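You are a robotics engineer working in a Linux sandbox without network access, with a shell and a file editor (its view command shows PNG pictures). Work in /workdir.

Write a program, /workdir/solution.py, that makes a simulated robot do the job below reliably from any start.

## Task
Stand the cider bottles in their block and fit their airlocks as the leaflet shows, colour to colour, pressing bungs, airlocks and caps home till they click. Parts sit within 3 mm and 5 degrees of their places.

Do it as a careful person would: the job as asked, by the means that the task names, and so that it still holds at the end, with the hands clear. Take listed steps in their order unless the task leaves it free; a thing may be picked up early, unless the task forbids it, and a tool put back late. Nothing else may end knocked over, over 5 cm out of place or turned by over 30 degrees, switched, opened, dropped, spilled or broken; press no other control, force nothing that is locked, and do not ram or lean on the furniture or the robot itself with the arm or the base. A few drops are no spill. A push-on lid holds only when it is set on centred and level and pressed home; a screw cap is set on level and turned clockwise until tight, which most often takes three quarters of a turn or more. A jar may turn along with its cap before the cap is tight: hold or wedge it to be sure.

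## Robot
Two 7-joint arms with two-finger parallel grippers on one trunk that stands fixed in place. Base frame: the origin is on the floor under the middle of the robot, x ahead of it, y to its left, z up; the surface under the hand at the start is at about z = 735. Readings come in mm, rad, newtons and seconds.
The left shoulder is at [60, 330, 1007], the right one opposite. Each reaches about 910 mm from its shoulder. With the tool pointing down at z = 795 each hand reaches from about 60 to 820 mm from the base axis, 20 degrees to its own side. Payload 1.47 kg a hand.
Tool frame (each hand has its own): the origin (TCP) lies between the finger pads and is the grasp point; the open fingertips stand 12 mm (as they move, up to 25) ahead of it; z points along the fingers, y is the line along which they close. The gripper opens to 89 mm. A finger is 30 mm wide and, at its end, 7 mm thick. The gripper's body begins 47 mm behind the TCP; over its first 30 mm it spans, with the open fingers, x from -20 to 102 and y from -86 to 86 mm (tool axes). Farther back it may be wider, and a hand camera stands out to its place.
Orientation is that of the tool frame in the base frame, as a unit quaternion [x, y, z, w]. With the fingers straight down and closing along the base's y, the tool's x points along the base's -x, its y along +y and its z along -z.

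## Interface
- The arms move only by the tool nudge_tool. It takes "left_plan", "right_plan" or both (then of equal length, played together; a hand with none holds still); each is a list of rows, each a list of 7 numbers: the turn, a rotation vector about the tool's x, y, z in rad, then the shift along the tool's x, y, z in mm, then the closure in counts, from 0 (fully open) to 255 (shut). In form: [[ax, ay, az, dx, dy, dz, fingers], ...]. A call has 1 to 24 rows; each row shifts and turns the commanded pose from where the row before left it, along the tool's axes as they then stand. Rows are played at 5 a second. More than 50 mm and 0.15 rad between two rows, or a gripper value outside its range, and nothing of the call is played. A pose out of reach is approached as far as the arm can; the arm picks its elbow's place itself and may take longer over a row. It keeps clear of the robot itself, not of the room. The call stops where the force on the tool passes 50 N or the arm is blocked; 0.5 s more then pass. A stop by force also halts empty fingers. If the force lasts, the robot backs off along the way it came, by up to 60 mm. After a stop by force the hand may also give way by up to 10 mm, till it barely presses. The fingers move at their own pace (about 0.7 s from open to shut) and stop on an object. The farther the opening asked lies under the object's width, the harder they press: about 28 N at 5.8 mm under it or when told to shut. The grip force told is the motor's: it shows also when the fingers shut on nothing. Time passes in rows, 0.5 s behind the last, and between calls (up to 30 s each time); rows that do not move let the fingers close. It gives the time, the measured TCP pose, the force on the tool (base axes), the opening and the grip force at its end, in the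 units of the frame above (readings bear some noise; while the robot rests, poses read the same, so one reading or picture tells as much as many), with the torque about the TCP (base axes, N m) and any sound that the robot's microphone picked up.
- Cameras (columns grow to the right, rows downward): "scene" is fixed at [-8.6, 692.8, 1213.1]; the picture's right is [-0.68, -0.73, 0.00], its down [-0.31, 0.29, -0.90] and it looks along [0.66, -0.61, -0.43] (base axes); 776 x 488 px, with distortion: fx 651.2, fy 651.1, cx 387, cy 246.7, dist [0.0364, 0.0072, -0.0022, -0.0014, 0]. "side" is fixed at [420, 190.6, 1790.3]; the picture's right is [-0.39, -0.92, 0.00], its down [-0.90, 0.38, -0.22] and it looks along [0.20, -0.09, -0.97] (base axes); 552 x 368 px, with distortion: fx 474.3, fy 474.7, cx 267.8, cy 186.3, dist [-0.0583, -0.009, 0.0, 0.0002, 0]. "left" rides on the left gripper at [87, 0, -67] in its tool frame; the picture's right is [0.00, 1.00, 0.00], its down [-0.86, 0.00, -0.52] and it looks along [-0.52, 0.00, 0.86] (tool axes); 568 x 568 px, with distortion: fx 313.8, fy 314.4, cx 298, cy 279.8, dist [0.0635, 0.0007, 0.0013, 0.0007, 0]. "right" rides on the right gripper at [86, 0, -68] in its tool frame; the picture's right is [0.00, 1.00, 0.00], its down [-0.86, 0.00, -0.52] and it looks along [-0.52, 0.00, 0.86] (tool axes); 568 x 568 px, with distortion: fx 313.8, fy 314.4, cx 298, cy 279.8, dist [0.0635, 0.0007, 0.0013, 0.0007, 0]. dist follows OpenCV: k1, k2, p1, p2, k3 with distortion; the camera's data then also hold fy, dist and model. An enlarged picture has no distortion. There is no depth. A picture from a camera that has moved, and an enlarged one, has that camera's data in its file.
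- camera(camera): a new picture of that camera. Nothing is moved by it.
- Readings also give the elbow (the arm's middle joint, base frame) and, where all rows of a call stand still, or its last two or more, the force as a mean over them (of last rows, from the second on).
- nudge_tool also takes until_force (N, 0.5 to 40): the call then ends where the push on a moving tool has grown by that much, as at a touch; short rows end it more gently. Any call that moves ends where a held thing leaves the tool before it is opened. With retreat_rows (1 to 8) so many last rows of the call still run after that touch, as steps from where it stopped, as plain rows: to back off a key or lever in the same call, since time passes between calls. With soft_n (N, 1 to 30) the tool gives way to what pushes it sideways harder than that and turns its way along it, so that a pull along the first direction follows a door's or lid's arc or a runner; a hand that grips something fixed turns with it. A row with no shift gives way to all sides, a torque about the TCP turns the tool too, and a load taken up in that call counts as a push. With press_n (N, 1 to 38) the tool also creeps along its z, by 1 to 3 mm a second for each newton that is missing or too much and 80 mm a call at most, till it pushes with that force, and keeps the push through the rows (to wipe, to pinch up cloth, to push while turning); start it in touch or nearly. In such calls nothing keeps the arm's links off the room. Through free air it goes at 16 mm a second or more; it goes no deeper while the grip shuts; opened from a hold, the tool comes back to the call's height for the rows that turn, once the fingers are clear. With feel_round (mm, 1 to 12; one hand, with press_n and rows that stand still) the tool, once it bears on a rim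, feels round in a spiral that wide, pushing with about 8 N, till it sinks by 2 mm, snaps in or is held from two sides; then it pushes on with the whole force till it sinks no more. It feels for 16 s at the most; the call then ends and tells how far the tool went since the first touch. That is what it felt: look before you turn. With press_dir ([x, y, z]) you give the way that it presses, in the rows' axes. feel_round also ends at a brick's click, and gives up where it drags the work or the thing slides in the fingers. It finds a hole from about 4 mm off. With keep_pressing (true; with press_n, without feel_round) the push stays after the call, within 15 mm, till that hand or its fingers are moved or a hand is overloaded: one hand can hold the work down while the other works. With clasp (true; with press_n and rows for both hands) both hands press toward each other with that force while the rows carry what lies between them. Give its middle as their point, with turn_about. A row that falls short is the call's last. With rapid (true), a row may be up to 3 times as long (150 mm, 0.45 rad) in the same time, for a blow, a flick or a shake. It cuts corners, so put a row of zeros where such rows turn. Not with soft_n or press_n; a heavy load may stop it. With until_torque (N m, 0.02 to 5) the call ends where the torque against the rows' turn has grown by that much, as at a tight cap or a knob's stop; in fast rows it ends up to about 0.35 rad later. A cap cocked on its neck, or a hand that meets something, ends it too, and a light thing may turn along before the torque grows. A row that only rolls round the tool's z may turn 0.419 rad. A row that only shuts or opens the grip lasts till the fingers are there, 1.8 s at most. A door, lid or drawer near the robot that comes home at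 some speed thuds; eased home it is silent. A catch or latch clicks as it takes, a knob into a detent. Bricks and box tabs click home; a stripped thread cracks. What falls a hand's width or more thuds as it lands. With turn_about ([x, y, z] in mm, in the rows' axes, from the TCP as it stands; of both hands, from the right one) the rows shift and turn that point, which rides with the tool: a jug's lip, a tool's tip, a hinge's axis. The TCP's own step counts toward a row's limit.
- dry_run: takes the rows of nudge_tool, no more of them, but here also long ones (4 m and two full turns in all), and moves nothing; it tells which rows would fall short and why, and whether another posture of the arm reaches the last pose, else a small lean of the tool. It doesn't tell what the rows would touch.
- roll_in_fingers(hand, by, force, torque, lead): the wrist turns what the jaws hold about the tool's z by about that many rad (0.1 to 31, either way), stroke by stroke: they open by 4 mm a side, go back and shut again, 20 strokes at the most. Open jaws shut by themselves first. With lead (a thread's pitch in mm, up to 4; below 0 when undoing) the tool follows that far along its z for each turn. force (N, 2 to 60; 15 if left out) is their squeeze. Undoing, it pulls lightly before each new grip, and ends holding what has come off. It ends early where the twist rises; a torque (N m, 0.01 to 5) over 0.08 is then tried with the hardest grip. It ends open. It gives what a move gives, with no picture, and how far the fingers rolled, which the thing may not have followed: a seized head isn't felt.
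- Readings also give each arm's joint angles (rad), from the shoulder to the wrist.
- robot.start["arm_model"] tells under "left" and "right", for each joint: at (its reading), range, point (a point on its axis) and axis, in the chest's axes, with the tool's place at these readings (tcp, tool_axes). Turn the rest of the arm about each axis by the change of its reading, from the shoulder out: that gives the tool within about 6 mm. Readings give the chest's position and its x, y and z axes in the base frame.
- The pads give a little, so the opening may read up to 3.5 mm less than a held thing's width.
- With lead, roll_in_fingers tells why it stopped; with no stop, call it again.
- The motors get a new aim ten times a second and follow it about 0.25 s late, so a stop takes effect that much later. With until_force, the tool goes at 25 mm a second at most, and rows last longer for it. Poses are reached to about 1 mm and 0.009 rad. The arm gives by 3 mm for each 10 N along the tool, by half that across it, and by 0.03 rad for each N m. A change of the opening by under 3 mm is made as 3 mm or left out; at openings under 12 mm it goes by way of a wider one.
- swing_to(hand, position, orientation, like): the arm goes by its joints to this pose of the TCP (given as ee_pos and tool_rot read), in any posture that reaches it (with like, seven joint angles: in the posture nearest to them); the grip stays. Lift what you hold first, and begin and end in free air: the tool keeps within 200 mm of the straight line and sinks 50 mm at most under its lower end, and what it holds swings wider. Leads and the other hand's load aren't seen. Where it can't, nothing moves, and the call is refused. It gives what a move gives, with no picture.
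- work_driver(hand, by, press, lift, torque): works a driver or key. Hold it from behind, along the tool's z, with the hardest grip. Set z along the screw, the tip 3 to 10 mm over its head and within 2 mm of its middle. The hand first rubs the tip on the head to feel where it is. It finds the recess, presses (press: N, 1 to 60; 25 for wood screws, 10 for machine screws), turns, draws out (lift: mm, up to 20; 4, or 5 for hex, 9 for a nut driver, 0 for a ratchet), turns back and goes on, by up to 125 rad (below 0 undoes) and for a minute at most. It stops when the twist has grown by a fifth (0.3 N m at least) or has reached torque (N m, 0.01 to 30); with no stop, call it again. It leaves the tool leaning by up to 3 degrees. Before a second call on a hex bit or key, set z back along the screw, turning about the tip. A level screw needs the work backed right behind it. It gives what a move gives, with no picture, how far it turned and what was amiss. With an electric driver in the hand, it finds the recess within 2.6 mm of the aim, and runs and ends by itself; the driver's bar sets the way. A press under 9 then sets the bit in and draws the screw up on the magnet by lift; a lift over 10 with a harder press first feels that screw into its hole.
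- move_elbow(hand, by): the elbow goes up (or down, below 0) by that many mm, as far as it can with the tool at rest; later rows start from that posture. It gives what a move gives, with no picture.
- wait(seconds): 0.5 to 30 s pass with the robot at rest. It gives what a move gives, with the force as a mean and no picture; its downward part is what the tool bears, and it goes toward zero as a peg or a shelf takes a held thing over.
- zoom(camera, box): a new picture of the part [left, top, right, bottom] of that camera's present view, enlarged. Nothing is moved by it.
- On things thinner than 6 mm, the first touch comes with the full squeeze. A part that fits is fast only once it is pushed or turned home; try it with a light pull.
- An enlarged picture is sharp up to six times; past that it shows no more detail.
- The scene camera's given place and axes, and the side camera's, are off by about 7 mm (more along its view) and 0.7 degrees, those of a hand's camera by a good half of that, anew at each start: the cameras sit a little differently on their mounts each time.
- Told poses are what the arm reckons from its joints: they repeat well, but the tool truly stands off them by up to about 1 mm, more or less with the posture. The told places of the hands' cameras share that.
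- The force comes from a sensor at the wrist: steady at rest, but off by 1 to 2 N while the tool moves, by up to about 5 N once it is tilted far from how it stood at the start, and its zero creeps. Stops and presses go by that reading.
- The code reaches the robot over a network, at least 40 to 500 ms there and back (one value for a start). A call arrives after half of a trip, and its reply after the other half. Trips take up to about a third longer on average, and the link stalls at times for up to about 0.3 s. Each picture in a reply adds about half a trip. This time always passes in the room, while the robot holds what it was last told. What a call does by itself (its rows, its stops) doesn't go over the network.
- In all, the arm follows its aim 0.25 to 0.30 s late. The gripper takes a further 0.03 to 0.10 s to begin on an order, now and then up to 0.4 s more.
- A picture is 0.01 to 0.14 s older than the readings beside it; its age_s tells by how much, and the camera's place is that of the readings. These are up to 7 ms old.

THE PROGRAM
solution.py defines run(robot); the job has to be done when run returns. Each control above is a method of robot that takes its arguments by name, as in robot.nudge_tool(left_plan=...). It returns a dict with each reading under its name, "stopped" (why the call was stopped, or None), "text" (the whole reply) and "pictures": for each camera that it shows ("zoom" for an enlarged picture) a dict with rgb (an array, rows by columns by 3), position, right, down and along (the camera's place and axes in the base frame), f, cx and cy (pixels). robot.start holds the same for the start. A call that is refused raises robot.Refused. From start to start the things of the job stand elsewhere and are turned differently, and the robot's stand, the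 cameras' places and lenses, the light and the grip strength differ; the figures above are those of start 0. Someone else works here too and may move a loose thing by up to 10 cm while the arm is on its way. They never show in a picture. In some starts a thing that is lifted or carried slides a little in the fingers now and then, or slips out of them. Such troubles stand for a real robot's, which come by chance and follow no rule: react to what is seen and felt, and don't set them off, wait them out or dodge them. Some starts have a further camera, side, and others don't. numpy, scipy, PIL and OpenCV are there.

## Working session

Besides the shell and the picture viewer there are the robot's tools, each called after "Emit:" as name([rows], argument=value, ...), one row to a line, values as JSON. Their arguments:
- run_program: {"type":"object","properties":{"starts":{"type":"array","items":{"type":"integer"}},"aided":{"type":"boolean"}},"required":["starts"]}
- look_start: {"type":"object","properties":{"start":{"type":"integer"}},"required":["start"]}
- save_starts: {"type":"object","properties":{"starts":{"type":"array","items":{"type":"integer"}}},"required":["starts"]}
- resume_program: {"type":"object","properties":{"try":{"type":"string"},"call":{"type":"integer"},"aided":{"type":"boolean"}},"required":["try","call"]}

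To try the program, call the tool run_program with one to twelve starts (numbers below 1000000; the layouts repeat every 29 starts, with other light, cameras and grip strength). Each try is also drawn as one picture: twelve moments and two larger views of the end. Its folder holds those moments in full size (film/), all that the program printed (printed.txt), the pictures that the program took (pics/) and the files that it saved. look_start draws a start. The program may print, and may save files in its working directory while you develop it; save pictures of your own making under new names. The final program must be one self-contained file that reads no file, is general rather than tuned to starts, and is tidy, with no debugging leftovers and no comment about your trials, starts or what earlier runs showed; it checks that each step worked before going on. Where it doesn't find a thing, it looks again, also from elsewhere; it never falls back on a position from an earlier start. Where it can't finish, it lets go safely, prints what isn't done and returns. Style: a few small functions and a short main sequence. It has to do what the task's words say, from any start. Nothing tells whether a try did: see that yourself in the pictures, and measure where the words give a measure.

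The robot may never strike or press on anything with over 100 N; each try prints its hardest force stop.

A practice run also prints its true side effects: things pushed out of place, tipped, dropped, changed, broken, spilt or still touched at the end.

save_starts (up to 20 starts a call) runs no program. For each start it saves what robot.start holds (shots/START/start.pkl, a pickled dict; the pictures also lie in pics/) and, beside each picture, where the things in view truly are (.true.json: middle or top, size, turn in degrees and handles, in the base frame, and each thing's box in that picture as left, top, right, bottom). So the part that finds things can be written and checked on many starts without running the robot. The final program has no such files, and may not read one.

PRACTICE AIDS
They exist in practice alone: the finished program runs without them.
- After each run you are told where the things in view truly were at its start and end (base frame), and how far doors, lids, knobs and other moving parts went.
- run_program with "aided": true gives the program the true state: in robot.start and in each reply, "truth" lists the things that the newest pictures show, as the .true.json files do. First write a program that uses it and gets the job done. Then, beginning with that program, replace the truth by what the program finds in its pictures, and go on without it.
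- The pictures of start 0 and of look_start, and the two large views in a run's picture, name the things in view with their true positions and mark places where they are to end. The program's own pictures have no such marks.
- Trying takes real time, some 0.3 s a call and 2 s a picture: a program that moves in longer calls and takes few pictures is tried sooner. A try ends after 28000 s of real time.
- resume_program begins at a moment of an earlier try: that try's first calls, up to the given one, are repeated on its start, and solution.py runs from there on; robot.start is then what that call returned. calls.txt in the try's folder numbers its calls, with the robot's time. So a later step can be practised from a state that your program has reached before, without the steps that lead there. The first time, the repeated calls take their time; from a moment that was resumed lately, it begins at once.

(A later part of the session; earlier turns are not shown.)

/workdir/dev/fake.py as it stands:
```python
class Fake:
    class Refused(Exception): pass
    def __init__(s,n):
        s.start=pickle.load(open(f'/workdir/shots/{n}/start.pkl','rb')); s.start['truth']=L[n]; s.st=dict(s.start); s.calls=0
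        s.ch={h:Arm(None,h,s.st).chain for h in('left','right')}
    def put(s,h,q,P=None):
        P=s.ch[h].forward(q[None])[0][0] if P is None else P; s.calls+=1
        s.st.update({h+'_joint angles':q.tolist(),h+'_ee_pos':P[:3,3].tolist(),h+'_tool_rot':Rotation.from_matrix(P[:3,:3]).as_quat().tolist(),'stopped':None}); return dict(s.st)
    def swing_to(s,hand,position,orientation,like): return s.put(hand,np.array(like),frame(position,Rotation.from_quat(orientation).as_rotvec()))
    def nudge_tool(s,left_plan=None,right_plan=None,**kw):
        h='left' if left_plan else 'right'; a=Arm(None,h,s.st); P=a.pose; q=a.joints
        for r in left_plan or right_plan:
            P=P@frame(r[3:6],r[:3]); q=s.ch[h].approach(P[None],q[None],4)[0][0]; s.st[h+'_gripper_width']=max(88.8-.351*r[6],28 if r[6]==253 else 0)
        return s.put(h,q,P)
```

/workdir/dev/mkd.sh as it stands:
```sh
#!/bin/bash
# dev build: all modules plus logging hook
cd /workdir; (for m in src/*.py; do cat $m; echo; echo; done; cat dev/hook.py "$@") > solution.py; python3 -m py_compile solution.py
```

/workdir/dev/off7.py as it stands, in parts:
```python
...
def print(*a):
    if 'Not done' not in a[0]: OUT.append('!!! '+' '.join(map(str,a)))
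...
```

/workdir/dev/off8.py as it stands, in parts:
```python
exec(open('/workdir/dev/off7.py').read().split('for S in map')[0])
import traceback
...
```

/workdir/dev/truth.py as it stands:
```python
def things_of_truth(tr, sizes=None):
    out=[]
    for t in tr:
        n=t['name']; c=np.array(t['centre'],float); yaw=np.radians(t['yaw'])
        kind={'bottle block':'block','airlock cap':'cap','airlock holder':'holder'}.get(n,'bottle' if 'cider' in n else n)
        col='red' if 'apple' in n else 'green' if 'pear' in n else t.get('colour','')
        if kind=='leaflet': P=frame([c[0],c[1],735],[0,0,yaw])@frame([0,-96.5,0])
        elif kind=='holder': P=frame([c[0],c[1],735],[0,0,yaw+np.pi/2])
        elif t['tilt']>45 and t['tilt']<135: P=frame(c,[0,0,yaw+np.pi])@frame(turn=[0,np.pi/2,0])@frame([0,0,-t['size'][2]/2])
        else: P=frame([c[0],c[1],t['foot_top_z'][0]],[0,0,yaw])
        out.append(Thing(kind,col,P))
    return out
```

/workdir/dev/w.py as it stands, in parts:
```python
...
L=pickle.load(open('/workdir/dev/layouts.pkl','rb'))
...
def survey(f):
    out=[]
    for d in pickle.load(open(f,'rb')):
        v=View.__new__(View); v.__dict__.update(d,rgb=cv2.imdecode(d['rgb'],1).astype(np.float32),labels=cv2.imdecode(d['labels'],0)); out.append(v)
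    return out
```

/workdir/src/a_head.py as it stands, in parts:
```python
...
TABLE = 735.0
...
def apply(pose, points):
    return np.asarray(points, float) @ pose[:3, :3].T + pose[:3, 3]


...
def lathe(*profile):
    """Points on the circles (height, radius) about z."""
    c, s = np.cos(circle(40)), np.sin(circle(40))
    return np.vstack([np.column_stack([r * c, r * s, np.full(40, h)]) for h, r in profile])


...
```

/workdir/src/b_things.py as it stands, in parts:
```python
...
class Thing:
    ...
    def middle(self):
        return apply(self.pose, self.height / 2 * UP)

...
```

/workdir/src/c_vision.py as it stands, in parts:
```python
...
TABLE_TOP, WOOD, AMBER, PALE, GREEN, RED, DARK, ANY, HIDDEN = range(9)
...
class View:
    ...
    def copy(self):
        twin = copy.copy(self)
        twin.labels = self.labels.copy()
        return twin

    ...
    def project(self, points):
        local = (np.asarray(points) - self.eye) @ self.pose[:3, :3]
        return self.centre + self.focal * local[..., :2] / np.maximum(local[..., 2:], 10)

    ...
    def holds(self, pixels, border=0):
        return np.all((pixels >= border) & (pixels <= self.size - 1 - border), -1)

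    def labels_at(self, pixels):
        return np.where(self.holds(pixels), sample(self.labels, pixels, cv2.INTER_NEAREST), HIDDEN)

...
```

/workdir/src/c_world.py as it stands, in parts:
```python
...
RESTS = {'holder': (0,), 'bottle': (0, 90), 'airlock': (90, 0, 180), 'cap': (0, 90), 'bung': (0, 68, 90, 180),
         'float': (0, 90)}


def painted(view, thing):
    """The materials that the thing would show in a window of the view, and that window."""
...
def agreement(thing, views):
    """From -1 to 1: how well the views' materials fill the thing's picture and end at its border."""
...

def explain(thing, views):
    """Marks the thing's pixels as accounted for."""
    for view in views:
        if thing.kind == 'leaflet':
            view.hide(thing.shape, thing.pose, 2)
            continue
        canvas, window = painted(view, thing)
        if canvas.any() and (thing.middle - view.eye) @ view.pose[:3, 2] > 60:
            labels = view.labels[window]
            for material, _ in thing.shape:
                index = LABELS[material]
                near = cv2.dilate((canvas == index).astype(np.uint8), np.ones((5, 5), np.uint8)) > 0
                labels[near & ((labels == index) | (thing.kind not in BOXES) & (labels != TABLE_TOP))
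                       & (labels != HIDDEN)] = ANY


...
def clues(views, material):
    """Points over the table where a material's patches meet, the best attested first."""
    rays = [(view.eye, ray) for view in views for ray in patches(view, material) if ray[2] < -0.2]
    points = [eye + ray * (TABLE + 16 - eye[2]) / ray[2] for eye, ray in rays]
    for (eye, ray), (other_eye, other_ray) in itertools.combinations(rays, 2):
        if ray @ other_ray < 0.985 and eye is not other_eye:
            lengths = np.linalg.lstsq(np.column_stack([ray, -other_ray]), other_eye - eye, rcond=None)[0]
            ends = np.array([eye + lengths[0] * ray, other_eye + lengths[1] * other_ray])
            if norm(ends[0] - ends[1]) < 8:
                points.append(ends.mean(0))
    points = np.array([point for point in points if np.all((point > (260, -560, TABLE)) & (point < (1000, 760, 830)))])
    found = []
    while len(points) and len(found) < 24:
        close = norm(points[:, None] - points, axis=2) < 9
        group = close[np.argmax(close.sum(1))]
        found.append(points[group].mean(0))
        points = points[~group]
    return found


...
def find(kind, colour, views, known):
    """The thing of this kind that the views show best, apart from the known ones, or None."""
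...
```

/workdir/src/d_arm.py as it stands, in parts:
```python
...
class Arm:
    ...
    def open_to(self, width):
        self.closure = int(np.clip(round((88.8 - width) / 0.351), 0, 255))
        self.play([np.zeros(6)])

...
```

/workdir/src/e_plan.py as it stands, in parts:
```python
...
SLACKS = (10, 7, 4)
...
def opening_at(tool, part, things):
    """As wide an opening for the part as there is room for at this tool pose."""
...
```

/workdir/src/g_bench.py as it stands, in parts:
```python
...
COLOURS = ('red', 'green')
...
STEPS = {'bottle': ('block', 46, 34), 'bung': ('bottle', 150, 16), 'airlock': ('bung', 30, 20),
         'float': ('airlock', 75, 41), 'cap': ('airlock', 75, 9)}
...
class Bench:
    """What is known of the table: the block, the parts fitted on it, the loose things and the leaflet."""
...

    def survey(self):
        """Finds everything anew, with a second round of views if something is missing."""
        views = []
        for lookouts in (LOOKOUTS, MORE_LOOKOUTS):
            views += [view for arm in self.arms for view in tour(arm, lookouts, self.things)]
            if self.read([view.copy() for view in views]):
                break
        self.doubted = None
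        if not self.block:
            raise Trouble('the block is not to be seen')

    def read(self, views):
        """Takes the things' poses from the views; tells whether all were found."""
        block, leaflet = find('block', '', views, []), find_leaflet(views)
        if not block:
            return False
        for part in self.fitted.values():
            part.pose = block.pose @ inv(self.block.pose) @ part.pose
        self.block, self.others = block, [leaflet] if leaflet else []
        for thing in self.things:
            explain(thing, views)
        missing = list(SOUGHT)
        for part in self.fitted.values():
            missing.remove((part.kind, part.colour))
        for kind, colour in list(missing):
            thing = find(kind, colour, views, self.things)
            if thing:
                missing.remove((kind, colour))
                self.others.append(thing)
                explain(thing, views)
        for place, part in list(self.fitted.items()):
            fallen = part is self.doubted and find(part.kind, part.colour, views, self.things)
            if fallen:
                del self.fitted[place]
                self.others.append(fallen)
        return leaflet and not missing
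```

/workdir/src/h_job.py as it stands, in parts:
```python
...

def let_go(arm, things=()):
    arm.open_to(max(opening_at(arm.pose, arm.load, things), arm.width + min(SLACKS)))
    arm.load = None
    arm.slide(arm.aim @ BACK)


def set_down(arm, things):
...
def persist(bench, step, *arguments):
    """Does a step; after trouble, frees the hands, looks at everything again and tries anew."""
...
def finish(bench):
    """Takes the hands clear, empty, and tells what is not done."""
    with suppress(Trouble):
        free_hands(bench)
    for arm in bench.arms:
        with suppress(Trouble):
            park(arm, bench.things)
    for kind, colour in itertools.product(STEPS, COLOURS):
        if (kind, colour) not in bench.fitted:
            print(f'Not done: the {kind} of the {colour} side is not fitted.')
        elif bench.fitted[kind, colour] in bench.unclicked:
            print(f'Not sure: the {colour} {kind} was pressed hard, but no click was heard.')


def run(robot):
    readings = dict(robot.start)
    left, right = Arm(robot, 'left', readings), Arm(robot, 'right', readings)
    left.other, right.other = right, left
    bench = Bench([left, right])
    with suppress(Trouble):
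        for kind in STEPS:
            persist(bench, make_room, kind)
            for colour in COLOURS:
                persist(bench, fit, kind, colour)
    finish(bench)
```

```bash
cd /workdir; for d in runs/01[3-8]_start* runs/021_start*; do echo -n "${d#runs/} "; grep -h survey $d/log.txt | grep -o "holder \[[^]]*\]" | tr -d '.' | awk '{gsub(/[\[\]]/,""); print int($2/20)*20","int($3/20)*20}' | sort | uniq -c | awk '{printf "%s(%s) ",$2,$1}'; echo -n " rounds:"; grep -h survey $d/log.txt | awk '{printf "%s%s ",$3,substr($4,1,1)}'; echo; done
```

```text
013_start0 680,-200(13) 680,380(13)  rounds:8T 8F 16T 8F 16F 8F 16F 8F 16F 8T 8T 8T 8T 
014_start0 680,-200(6) 680,380(6)  rounds:8T 8T 8T 8T 8T 8T 
014_start5 640,-300(6) 640,280(6)  rounds:8T 8T 8T 8T 8T 8T 
015_start0 680,-200(3) 680,380(3)  rounds:8T 8T 8T 
015_start14 640,-260(1) 640,340(1)  rounds:8T 
015_start3 540,280(1) 640,-300(1)  rounds:8T 
015_start5 640,-300(1) 640,280(1)  rounds:8T 
016_start14 640,-260(2) 640,340(2)  rounds:8T 8T 
016_start5 640,-300(2) 640,280(2)  rounds:8T 8T 
017_start14 640,-240(1) 640,-260(1) 640,340(2)  rounds:8T 8T 
018_start1 680,-140(2) 680,-160(3) 680,420(5)  rounds:8T 8T 8T 8T 8T 
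018_start10 680,-160(2) 680,440(2)  rounds:8T 8T 
018_start11 240,280(1) 740,-240(1) 740,-260(1) 740,340(1)  rounds:8F 16T 
018_start2 640,-200(6) 640,380(6)  rounds:8T 8T 8T 8T 8T 8T 
018_start4 640,-260(1) 640,340(1)  rounds:8T 
018_start6 640,-300(1) 640,280(1)  rounds:8T 
018_start7 640,-200(4) 640,380(4)  rounds:8T 8T 8T 8T 
018_start8 640,-240(5) 640,340(5)  rounds:8T 8T 8T 8T 8T 
021_start12 640,-360(3) 640,240(3)  rounds:8T 8F 16T 
021_start13 680,380(1) 800,-180(1)  rounds:8T 
021_start15 260,360(11) 740,-200(13) 740,380(2)  rounds:8T 8T 8F 16T 8T 8T 8T 8T 8T 8T 8T 8T 8T 
021_start16 640,-400(4) 640,180(4)  rounds:8F 16T 8F 16T 
021_start18 680,-300(2) 680,280(2)  rounds:8F 16T 
021_start19 580,-320(1) 620,340(1)  rounds:8T 
021_start2 640,-200(2) 640,380(2)  rounds:8T 8T 
021_start20 640,-300(2) 640,280(2)  rounds:8T 8T 
021_start21 640,-200(1) 640,380(1)  rounds:8T 
021_start22 640,-300(3) 640,280(3)  rounds:8T 8T 8T 
021_start27 520,-140(2) 640,380(2)  rounds:8T 8T 
021_start28 560,300(2) 640,-300(2)  rounds:8T 8T 
```

```bash
cd /workdir; cat > dev/q4.py <<'E'
exec(open('/workdir/dev/w.py').read())
def amid(point, views):
    ring = lathe((TABLE, 130)) + [*point[:2], 0]
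    labs=np.array([view.labels_at(view.project(ring[None]))[0] for view in views])
    bare = np.any(labs == TABLE_TOP, 0)
    b2=(labs==TABLE_TOP).sum(0)>(labs==WOOD).sum(0)
    return int(np.sum(bare[:20] & bare[20:])),int(np.sum(b2[:20] & b2[20:]))
for f in ['021_start15/032_survey.pkl',sorted(glob.glob('/workdir/runs/018_start11/*_survey.pkl'))[0][14:]]:
    V=survey('/workdir/runs/'+f)
    for c in clues(V,'wood'): print(c.round(),amid(c,V),end='; ')
    print()
    B=find('block','',V,[]); explain(B,V); known=[B]
    for k in range(4):
        h=find('holder','',V,known)
        if h: print(h.middle,agreement(h,V)); known.append(h); explain(h,V)
E
OMP_NUM_THREADS=1 python3 dev/q4.py
```

```text
[ 745. -207.  753.] (18, 18); [747. 392. 751.] (15, 13); [826. 341. 752.] (17, 14); [273. 275. 751.] (0, 0); [702.  97. 773.] (16, 13); [786. 294. 812.] (14, 11); [752. 392. 739.] (15, 15); [ 753. -212.  738.] (18, 18); [903. 271. 751.] (6, 4); [878. 300. 751.] (8, 7); [714.  82. 751.] (19, 13); [826. 283. 751.] (15, 12); [482. 728. 751.] (1, 1); [276. 698. 751.] (0, 0); [269.  37. 751.] (0, 0); [675. 148. 751.] (14, 10); [629. 103. 751.] (15, 14); [886. 296. 751.] (8, 8); [903. 328. 751.] (4, 4); [830. 295. 751.] (16, 13); [878. 335. 751.] (8, 8); [844. 347. 751.] (16, 14); [269. 291. 751.] (0, 0); [725.  96. 751.] (15, 14); 
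[ 745.08 -206.78  748.  ] 0.8106552204027069
[743.64 389.63 748.  ] 0.6767224399157017
[262.18 290.57 748.  ] 0.662302173556405
[261.24 398.05 748.  ] 0.5937502358012825
[ 749. -260.  748.] (20, 20); [746. 341. 753.] (19, 19); [572. 360. 749.] (17, 16); [752. 352. 740.] (19, 19); [869.  29. 751.] (8, 8); [887.  12. 751.] (6, 6); [475.  38. 751.] (18, 14); [462. 686. 751.] (1, 1); [266. 698. 751.] (0, 0); [263.  37. 751.] (0, 0); [489.  60. 751.] (20, 13); [735. 175. 751.] (18, 18); [531.  88. 751.] (12, 10); [491. 105. 751.] (12, 11); [465. 119. 751.] (14, 13); [452. 126. 751.] (14, 14); [267. 299. 751.] (0, 0); [520.  16. 751.] (13, 13); [592. 384. 751.] (17, 17); [425. 132. 751.] (14, 13); [ 280. -158.  751.] (2, 0); [934.  78. 751.] (1, 1); [879.  51. 751.] (7, 7); [510.  34. 751.] (15, 14); 
[ 744.39 -259.35  748.  ] 0.7548359555675459
[259.47 294.97 748.  ] 0.6844663266261506
[259.72 690.85 748.  ] 0.6532725259411035
[742.1  339.62 748.  ] 0.6390055321832331
```

```bash
cd /workdir; cat dev/x6.py dev/z4.py; python3 dev/z4.py 023; d=$(ls -d runs/023_start* | head -1); grep -v "loc\|grip\|cal\|survey\|pick\|lined" $d/log.txt | head -30 | cut -c1-220
```

```text
# practice: scatter of a float dropped from the fingers
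def _run(robot):
    readings=dict(robot.start); left,right=Arm(robot,'left',readings),Arm(robot,'right',readings); left.other,right.other=right,left
    bench=Bench([left,right]); bench.survey()
    todo=[(d,m) for rep in range(5) for d,m in VARIANTS]; home=None
    g=(tool_pose(29*UP,0,0)@frame((0,0,4-fingertip(22))))[None]
    for trial in range(12):
      try:
        fl=[t for t in bench.others if t.kind=='float']
        move,part=min([(Reaches(a,p,p.pose,bench.things,grasps=g).best(),p) for p in fl for a in bench.arms if p.pose[2,2]>.9],key=lambda m:m[0].cost,default=(Move(np.inf),0))
        if move.cost>2:
            part=min(fl,key=lambda p:p.middle[0]); move=relay_move(bench.arms,part,frame((450,0,900)),bench.things)
            poses=[frame(s) for s in free_spots(part,bench.things)]
            ms=[(direct_move(bench.arms,part,part.pose,p,bench.things),p) for p in poses]; move,p=min(ms,key=lambda m:m[0].cost)
            if pick(move,part,bench.things): put_down(move.arm,[p],bench.things)
            continue
        arm=move.arm; part.pose=move.tool@inv(move.grasp); home=part.pose.copy()
        park(arm.other,bench.things); arm.open_to(32); travel(arm,move.tool@BACK,bench.things,move.joints)
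        L=lambda:_locate(arm,part,[],table_play(part,1))
        L(); arm.slide(part.pose@move.grasp); L()
        while todo:
            depth,mode=todo.pop(0)
            tool=shifted(part.pose@move.grasp,(10-depth)*UP)
            arm.slide(tool); arm.open_to(0); w=arm.width
            up=shifted(home@move.grasp,19*UP); arm.slide(up); ws=[w]
            if arm.width<5: raise Trouble('lost')
            for o in {'A':(32,),'B':(w+.8,32),'C':(w-2.4,w+.8,32),'D':(w+3,32),'E':(w-2.4,32)}[mode]: arm.open_to(o); ws.append(arm.width)
            part.pose=home.copy()
            try: L()
            except Trouble: log('DROP',depth,mode,0,9,ws); raise
            log('DROP',depth,mode,*((part.pose-home)[:3,3]@move.tool[:3,:3])[:2].round(2),ws)
        return
      except Trouble as e:
        log(e); free_hands(bench)
        for a in bench.arms: a.slide(shifted(a.aim,40*UP))
        bench.survey()
VARIANTS=[(14,'A'),(14,'C'),(10,'A'),(10,'C'),(10,'B'),(7,'C'),(10,'D')]
import glob,sys,numpy as np,collections
R=collections.defaultdict(list)
for f in sorted(glob.glob(f'runs/{sys.argv[1]}_*/log.txt')):
    for l in open(f):
        p=l.split()
        if p[1:2]==['DROP']: R[p[2],p[3]].append((float(p[4]),float(p[5]),' '.join(p[6:])))
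for k,v in R.items():
    a=np.array([x[:2] for x in v]); print(k,len(v),'rms',np.sqrt((a**2).mean(0)).round(2),'y',a[:,1].round(1).tolist(),v[0][2])
('14', 'A') 11 rms [0.81 4.23] y [10.6, 0.1, 0.2, 0.4, 0.6, 0.7, 0.4, -0.6, 9.0, -0.3, 0.9] [22.8, 32.8]
('14', 'C') 11 rms [0.39 4.06] y [0.2, 0.5, -0.1, 0.6, 0.0, 0.4, 9.0, -4.1, -0.4, 9.0, 0.9] [22.8, 22.8, 23.9, 32.1]
('10', 'A') 11 rms [0.48 3.97] y [0.2, 0.5, 9.0, 0.4, -1.7, 2.6, -0.0, -0.8, -0.4, 0.3, 9.0] [22.4, 32.8]
('10', 'C') 10 rms [0.32 2.9 ] y [0.4, 0.2, 1.1, 0.2, 9.0, -0.2, -0.6, -1.2, -0.2, 0.2] [22.0, 22.0, 23.7, 32.3]
('10', 'B') 10 rms [0.29 2.93] y [9.0, 0.1, 0.1, 0.1, -1.2, 0.4, -1.4, -1.0, -0.4, 0.3] [22.0, 23.2, 32.3]
('7', 'C') 10 rms [0.43 0.89] y [0.1, 0.1, 0.1, 0.4, -2.2, 0.6, -1.2, -0.0, -0.0, 1.0] [22.4, 22.4, 23.7, 32.3]
('10', 'D') 10 rms [0.27 2.94] y [0.0, 0.0, 0.0, -0.2, -1.9, 0.7, -0.8, 9.0, -0.2, 0.5] [22.0, 25.2, 32.3]
[42] DROP 14 A -2.26 10.63 [22.8, 32.8]
[49] DROP 14 C -0.43 0.19 [22.8, 22.8, 23.9, 32.1]
[54] DROP 10 A -0.16 0.25 [22.4, 32.8]
[61] DROP 10 C 0.37 0.4 [22.0, 22.0, 23.7, 32.3]
[67] DROP 10 B 0 9 [22.0, 23.2, 32.3]
[67] the float is not where it was expected
[97]    bore float sh0.18
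[114]     l {'until_force': 4} F [0.9 0.2 1.8] w 22.8 z 778.4  stopped in row 6 (left hand): the force on the tool changed by as much as was asked; the c
[114]    let_go float at [ 380.6 -160.8  735.7] tilt 0.2
[131] DROP 7 C 0.21 0.09 [22.4, 22.4, 23.7, 32.3]
[137] DROP 10 D 0.12 0.02 [22.0, 25.2, 32.3]
[142] DROP 14 A -0.2 0.13 [22.0, 32.3]
[149] DROP 14 C -0.03 0.5 [22.0, 22.0, 23.7, 32.3]
[154] DROP 10 A -0.51 0.52 [22.0, 32.3]
[161] DROP 10 C 0.04 0.23 [22.0, 22.0, 23.7, 32.3]
[167] DROP 10 B -0.28 0.08 [22.0, 23.2, 32.3]
[174] DROP 7 C 0.42 0.1 [22.0, 22.0, 23.7, 32.3]
[180] DROP 10 D -0.18 0.02 [22.4, 25.2, 32.3]
[185] DROP 14 A 0.14 0.17 [22.0, 32.3]
[192] DROP 14 C -0.42 -0.12 [22.0, 22.0, 23.7, 32.3]
[197] DROP 10 A 0 9 [22.0, 32.3]
[197] the float is not where it was expected
[225]    bore float sh0.80
[229]    bore float sh0.18
[246]     r {'until_force': 4} F [-0.3 -0.4  0.8] w 22.4 z 769.4  stopped in row 6 (right hand): the force on the tool changed by as much as was asked; the 
[246]    let_go float at [379.7 160.  733.9] tilt 0.1
[263] DROP 10 C -0.27 1.1 [22.8, 22.8, 23.9, 32.1]
[269] DROP 10 B 0.24 0.08 [22.8, 23.9, 32.8]
[276] DROP 7 C 0.38 0.07 [22.8, 22.8, 23.9, 32.1]
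[282] DROP 10 D 0.29 0.03 [22.4, 25.6, 32.8]
```

```bash
cd /workdir; grep -n "stopped" runs/018_start8/log.txt | grep -v "changed by" | cut -c1-260; n=$(grep -n "stopped" runs/018_start8/log.txt | grep -v "changed by" | head -1 | cut -d: -f1); sed -n "$((n-10)),$((n+6))p" runs/018_start8/log.txt | cut -c1-200; echo; n=$(grep -n "not properly" runs/021_start22/log.txt | head -1 | cut -d: -f1); sed -n "$((n-10)),$((n+5))p" runs/021_start22/log.txt | cut -c1-330
```

```text
36:[102]     r {} F [-0.4  0.6  0.9] w 38.8 z 883.8  stopped in row 1 (right hand): the force on the tool passed its limit at 50 N (the reading
72:[177]     l {} F [ 0.6  0.6 -0.2] w 1.6 z 825.5  stopped in row 4 (left hand): the held thing left the tool; the commanded pose is now the 
136:[341]     r {} F [0.1 0.2 0.3] w 0.0 z 997.3 thud stopped (right hand): the held thing left the tool; the commanded pose is now the measured
137:[341] PRINT Trouble: the right arm was stopped on its way.
[85]    loc red bung d [ 0.2 -0.1 -0.2] r [ 0.  0. -0.] sh0.90 n1 w37.6 err[ 0.1  0.1 -1.2] tilt0/0
[88]    grip red bung d [-0.6  1.   1.2] r [ 0.1  0.3 -0. ] sh0.83 n5 w21.6 err[ 1.3  0.3 -1.5] tilt0/0
[93]    loc red bottle d [-2.9 -0.5 -0.3] r [-0.4  0.5  0. ] sh0.59 n1 w21.6 err[-1.7 -0.6  0.4] tilt1/0
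[96]    grip red bung d [ 0.2  0.1 -0.3] r [-0.1 -0.1  0. ] sh0.72 n5 w25.6 err[-0.5  0.9 -1.3] tilt0/0
[98]     r {'until_force': 4} F [-0.2  2.   2. ] w 28.8 z 920.9  stopped in row 11 (right hand): the force on the tool changed by as much as was asked; the
[99]     r {'press_n': 20} F [-3.5  0.4 18.5] w 28.8 z 920.0  
[100]    grip red bung d [-0.8 -0.5 -0.5] r [-0.   0.6  0. ] sh0.70 n5 w28.8 err[-0.8  1.3 -0.9] tilt1/1
[101]     r {'press_n': 28} F [-1.1  1.8 26.5] w 28.8 z 917.3 snap 
[101]    inserted red bung rel seat [ 2.   2.2 -2.8] w 28.8 t 419
[101]    let_go red bung at [742.9  56.  878.5] tilt 2.1
[102]     r {} F [-0.4  0.6  0.9] w 38.8 z 883.8  stopped in row 1 (right hand): the force on the tool passed its limit at 50 N (the reading
[103]    SHORT [ -4.4  -3.3 -31.1] [0.3 0.7 0.1 1.3 0.4 0.8 2.3] , 0.368, 0.754, 2.288] right_elbow: [273.0, -247.1, 1197.8] right joints allow a turn about the tool's z of: [0.873, -5.934] chest posi
[104]    loc red bung d [ 0.6  0.7 -1.3] r [0. 0. 0.] sh0.72 n1 w38.8 err[-0.5  0.6 -0.9] tilt0/0
[104] == pick green bung [511.6 -78.9 750.1] right cost 0.6 phi -15 
[110]    loc green bung d [-1.5 -1.5 -0.3] r [0. 0. 0.] sh0.84 n1 w38.8 err[ 0.1 -0.4 -0.2] tilt0/0
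[113]    loc green bung d [-0.3 -0.1 -0.3] r [0. 0. 0.] sh0.81 n1 w38.8 err[-0.2 -0.5 -0.6] tilt0/0
[116]    grip green bung d [-0.7 -0.3  1.7] r [ 0.  -0.7  0. ] sh0.81 n5 w21.6 err[-0.4  0.1 -1.6] tilt1/0

[52]    lined red bottle F [ 0.6  0.4 -4.4]
[53]     l {'until_force': 4} F [ 0.6  0.6 -2.3] w 26.5 z 901.6  stopped in row 17 (left hand): the force on the tool changed by as much as was asked; the 
[53]    inserted False red bottle rel seat [ 1.  -0.3 -0.8] w 26.5 t 305
[53]    let_go red bottle at [550.   60.2 746. ] tilt 0.2
[56]    loc red bottle d [ 0.3  0.3 -0. ] r [0. 0. 0.] sh0.50 n1 w37.2 err[ 1.4 -0.2 -0.2] tilt0/0
[56] == pick green bottle [ 769.9 -198.   810.1] right cost 0.6 phi 15 
[62]    loc green bottle d [-0.2  0.6 -1.2] r [-0.  0.  0.] sh0.55 n1 w36.8 err[ 0.8  0.6 -1.1] tilt0/0
[65]    loc green bottle d [-0.2 -0.2  0.5] r [-0.  0.  0.] sh0.52 n1 w36.8 err[ 0.5  0.4 -0.6] tilt0/0
[67]     r {} F [-0.2 -0.1 -0.3] w 0.0 z 943.4  stopped in row 4 (right hand): the held thing left the tool; the commanded pose is now the
[67]    let_go green bottle at [ 769.5 -198.   789. ] tilt 0.2
[69] PRINT Trouble: the green bottle is not properly in the hand.
[94] survey 8 True block [563.   7. 758.]; red bottle [549.  61. 822.]; leaflet [878.  26. 868.]; green bottle [ 767. -198.  810.]; holder [644. 289. 748.]; holder [ 644. -310.  748.]; red airlock [725. 222. 752.]; green airlock [ 542. -175.  752.]; red cap [545. 406. 742.]; green cap [ 698. -199.  742.]; red bung [612. 180. 750
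[94]    cal [-9.6 -2.7  4.7] [ 0.2 -0.3 -2.5] mount [ 86.6   0.9 -68.1]
[94]    cal [ 0.7  1.4 -6.3] [0.1 1.  2.2] mount [ 86.3  -0.1 -67.8]
[94] == pick green bottle [ 766.6 -197.5  810.1] right cost 0.6 phi -15 
[97]    loc green bottle d [-0.1  0.5  0.1] r [-0. -0.  0.] sh0.51 n1 w36.8 err[0.5 0.  0.2] tilt0/0
```

```bash
cd /workdir; ls runs/018_start8 | grep -v "jpg\|pkl"; grep -n "^ *10[0-3]\b" runs/018_start8/calls.txt | cut -c1-900; grep -l "passed its limit" runs/0{15,16,17,18,21}*/log.txt
```

```text
calls.txt
film
film.png
log.txt
pics
printed.txt
solution.py
100:100 188.2 s zoom
101:101 191.1 s nudge_tool
102:102 192.3 s nudge_tool
103:103 194.1 s nudge_tool
runs/018_start8/log.txt
```

```bash
cd /workdir; python3 - <<'E'
import re
def sub(f,a,b):
    s=open(f).read(); assert a in s,(f,a); open(f,'w').write(s.replace(a,b))
sub('src/h_job.py',"""def let_go(arm, things=()):
    arm.open_to(max(opening_at(arm.pose, arm.load, things), arm.width + min(SLACKS)))
    arm.load = None""","""def let_go(arm, things=()):
    \"\"\"Opens the fingers by stages, so that they do not flick the load, and draws back.\"\"\"
    width = arm.width
    for opening in (width - 2.4, width + 0.8, max(opening_at(arm.pose, arm.load, things), width + min(SLACKS))):
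        arm.open_to(opening)
    arm.load = None""")
sub('src/h_job.py',"""        for kind in STEPS:
            persist(bench, make_room, kind)
            for colour in COLOURS:
                persist(bench, fit, kind, colour)""","""        for kind, colour in itertools.product(STEPS, COLOURS):
            persist(bench, make_room, kind)
            persist(bench, fit, kind, colour)""")
sub('src/h_job.py',"bench.survey()","bench.survey(thorough=attempt > 1)")
sub('src/g_bench.py',"""    def survey(self):
        \"\"\"Finds everything anew, with a second round of views if something is missing.\"\"\"""","""    def survey(self, thorough):
        \"\"\"Finds everything anew, with a second round of views if asked or if something is not well seen.\"\"\"""")
sub('src/g_bench.py',"if self.read([view.copy() for view in views]):","if self.read([view.copy() for view in views]) and not thorough:")
sub('src/g_bench.py',"tells whether all were found.","tells whether all were found, and the loose parts seen whole.")
sub('src/g_bench.py',"        return leaflet and not missing","""        return leaflet and not missing and all(is_shown(part, views) for part in self.others if part.kind in STEPS)""")
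sub('src/c_world.py',"""def explain(thing, views):""","""def is_shown(thing, views):
    \"\"\"Whether all of the thing lies within one of the views.\"\"\"
    return any(view.holds(view.project(apply(thing.pose, thing.points)), 8).all() for view in views)


def explain(thing, views):""")
sub('src/c_world.py',"""    points = np.array([point for point in points if np.all((point > (260, -560, TABLE)) & (point < (1000, 760, 830)))])
""","""    low, high = (WOODEN_FLOOR if material == 'wood' else 240, -560, TABLE), (1000, 760, 830)
    points = np.array([point for point in points if np.all((point > low) & (point < high))])
""")
sub('src/c_world.py',"""         'float': (0, 90)}
""","""         'float': (0, 90)}
# Up to this x the floor may show before the table's edge.
WOODEN_FLOOR = 320
""")
sub('dev/off7.py',"def survey(self):","def survey(self,thorough):")
E
cat > dev/q5.py <<'E'
exec(open('/workdir/dev/w.py').read())
import re
for d in sorted(glob.glob('/workdir/runs/018_start*')+glob.glob('/workdir/runs/021_start*'))[int(sys.argv[1])::2]:
    s=int(d.split('start')[1]); f=sorted(glob.glob(d+'/*_survey.pkl'))[0]
    b=Bench([]); V=survey(f); ok=b.read(V)
    T=things_of_truth(L[s])
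    errs=[(str(t),round(min([norm(t.middle-u.middle) for u in T if u.kind==t.kind]+[999]))) for t in b.things if t.kind in STEPS]
    print(s,bool(ok),len(errs),[e for e in errs if e[1]>4],[str(t) for t in b.others if t.kind in STEPS and not is_shown(t,V)],[t.middle[:2].round().tolist() for t in b.others if t.kind=='holder'],flush=True)
E
export OMP_NUM_THREADS=1; (python3 dev/q5.py 0 > /tmp/a.txt & python3 dev/q5.py 1 > /tmp/b.txt; wait); cat /tmp/a.txt /tmp/b.txt
```

```text
1 False 10 [] ['green bottle'] [[695.0, -159.0], [695.0, 438.0]]
11 False 10 [('float', 214)] ['red bottle'] [[744.0, -259.0], [742.0, 340.0]]
4 True 10 [] [] [[645.0, 342.0], [645.0, -260.0]]
7 True 10 [] [] [[644.0, -209.0], [644.0, 389.0]]
12 True 10 [] [] [[645.0, 244.0], [643.0, -360.0]]
15 False 10 [('green bottle', 46)] ['green bottle'] [[745.0, -207.0], [744.0, 390.0]]
18 False 10 [] ['red bottle'] [[695.0, -308.0], [694.0, 290.0]]
2 True 10 [] [] [[644.0, -209.0], [644.0, 390.0]]
21 True 10 [] [] [[644.0, -209.0], [645.0, 388.0]]
27 True 10 [] [] [[528.0, -154.0], [644.0, 389.0]]
10 True 10 [] [] [[696.0, 441.0], [695.0, -162.0]]
2 True 10 [] [] [[645.0, -208.0], [644.0, 391.0]]
6 True 10 [] [] [[645.0, 289.0], [644.0, -309.0]]
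8 True 10 [] [] [[646.0, 341.0], [645.0, -258.0]]
13 True 10 [] [] [[693.0, 389.0], [800.0, -192.0]]
16 False 10 [] [] [[645.0, 189.0], [644.0, -409.0]]
19 True 10 [] [] [[626.0, 345.0], [597.0, -328.0]]
20 True 10 [] [] [[644.0, 290.0], [644.0, -309.0]]
22 True 10 [] [] [[644.0, 289.0], [644.0, -310.0]]
28 True 10 [] [] [[644.0, -309.0], [568.0, 301.0]]
```

```bash
cd /workdir; export OMP_NUM_THREADS=1; (python3 dev/off7.py n 15 25 > /tmp/a.txt & python3 dev/off7.py n 24 26 > /tmp/b.txt; wait); cat /tmp/a.txt /tmp/b.txt; dev/mkd.sh; nohup sh -c "python3 dev/off7.py n 0 1 2 3 4 5 6 7 8 9 10 11 12 13 14 16 17 18 19 20 21 22 23 27 28 > /tmp/all_n.txt" >/dev/null 2>&1 &
```

```text
15 |bo l1.0 -30 v0.1/32/223 |bo r2.7 30R |bo r1.8 30 |bu r0.5 15 |bu r1.9 30 |ai l1.9 -45 |ai l4.8 -90R |ai l2.3 -45 v1.0/53/152 |fl l1.3 -15 |fl l1.5 -30 v1.0/47/149 |ca l0.5 0 |ca l1.6 -30 v1.0/50/141 248 56s
25 |bo r0.6 15 |bo r0.4 0 |bu r2.8 45 |bu r0.6 0 |ai l3.4 90 |ai r2.2 75 |fl r1.3 15 |fl r0.7 0 |ca r1.1 15 |ca r0.6 0 201 54s
24 |bo l1.9 -45 v0.2/37/199 |bo r0.5 0 |bu r0.5 0 |bu r0.6 15 |ai l4.7 120R |ai l2.5 75 |ai r3.1 90 |fl r0.6 0 |fl r1.1 15 |ca r1.3 15 |ca r0.4 0 236 64s
26 |bo l0.5 0 v0.0/19/259 |bo r2.8 45R |bo r0.4 0 v0.9/11/280 |bu r2.1 -30 |bu l0.5 15 |ai l3.2 90 |ai l1.9 -45 |fl l1.2 -15 |fl l0.8 0 |ca l1.1 15 |ca l0.7 0 234 56s
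```

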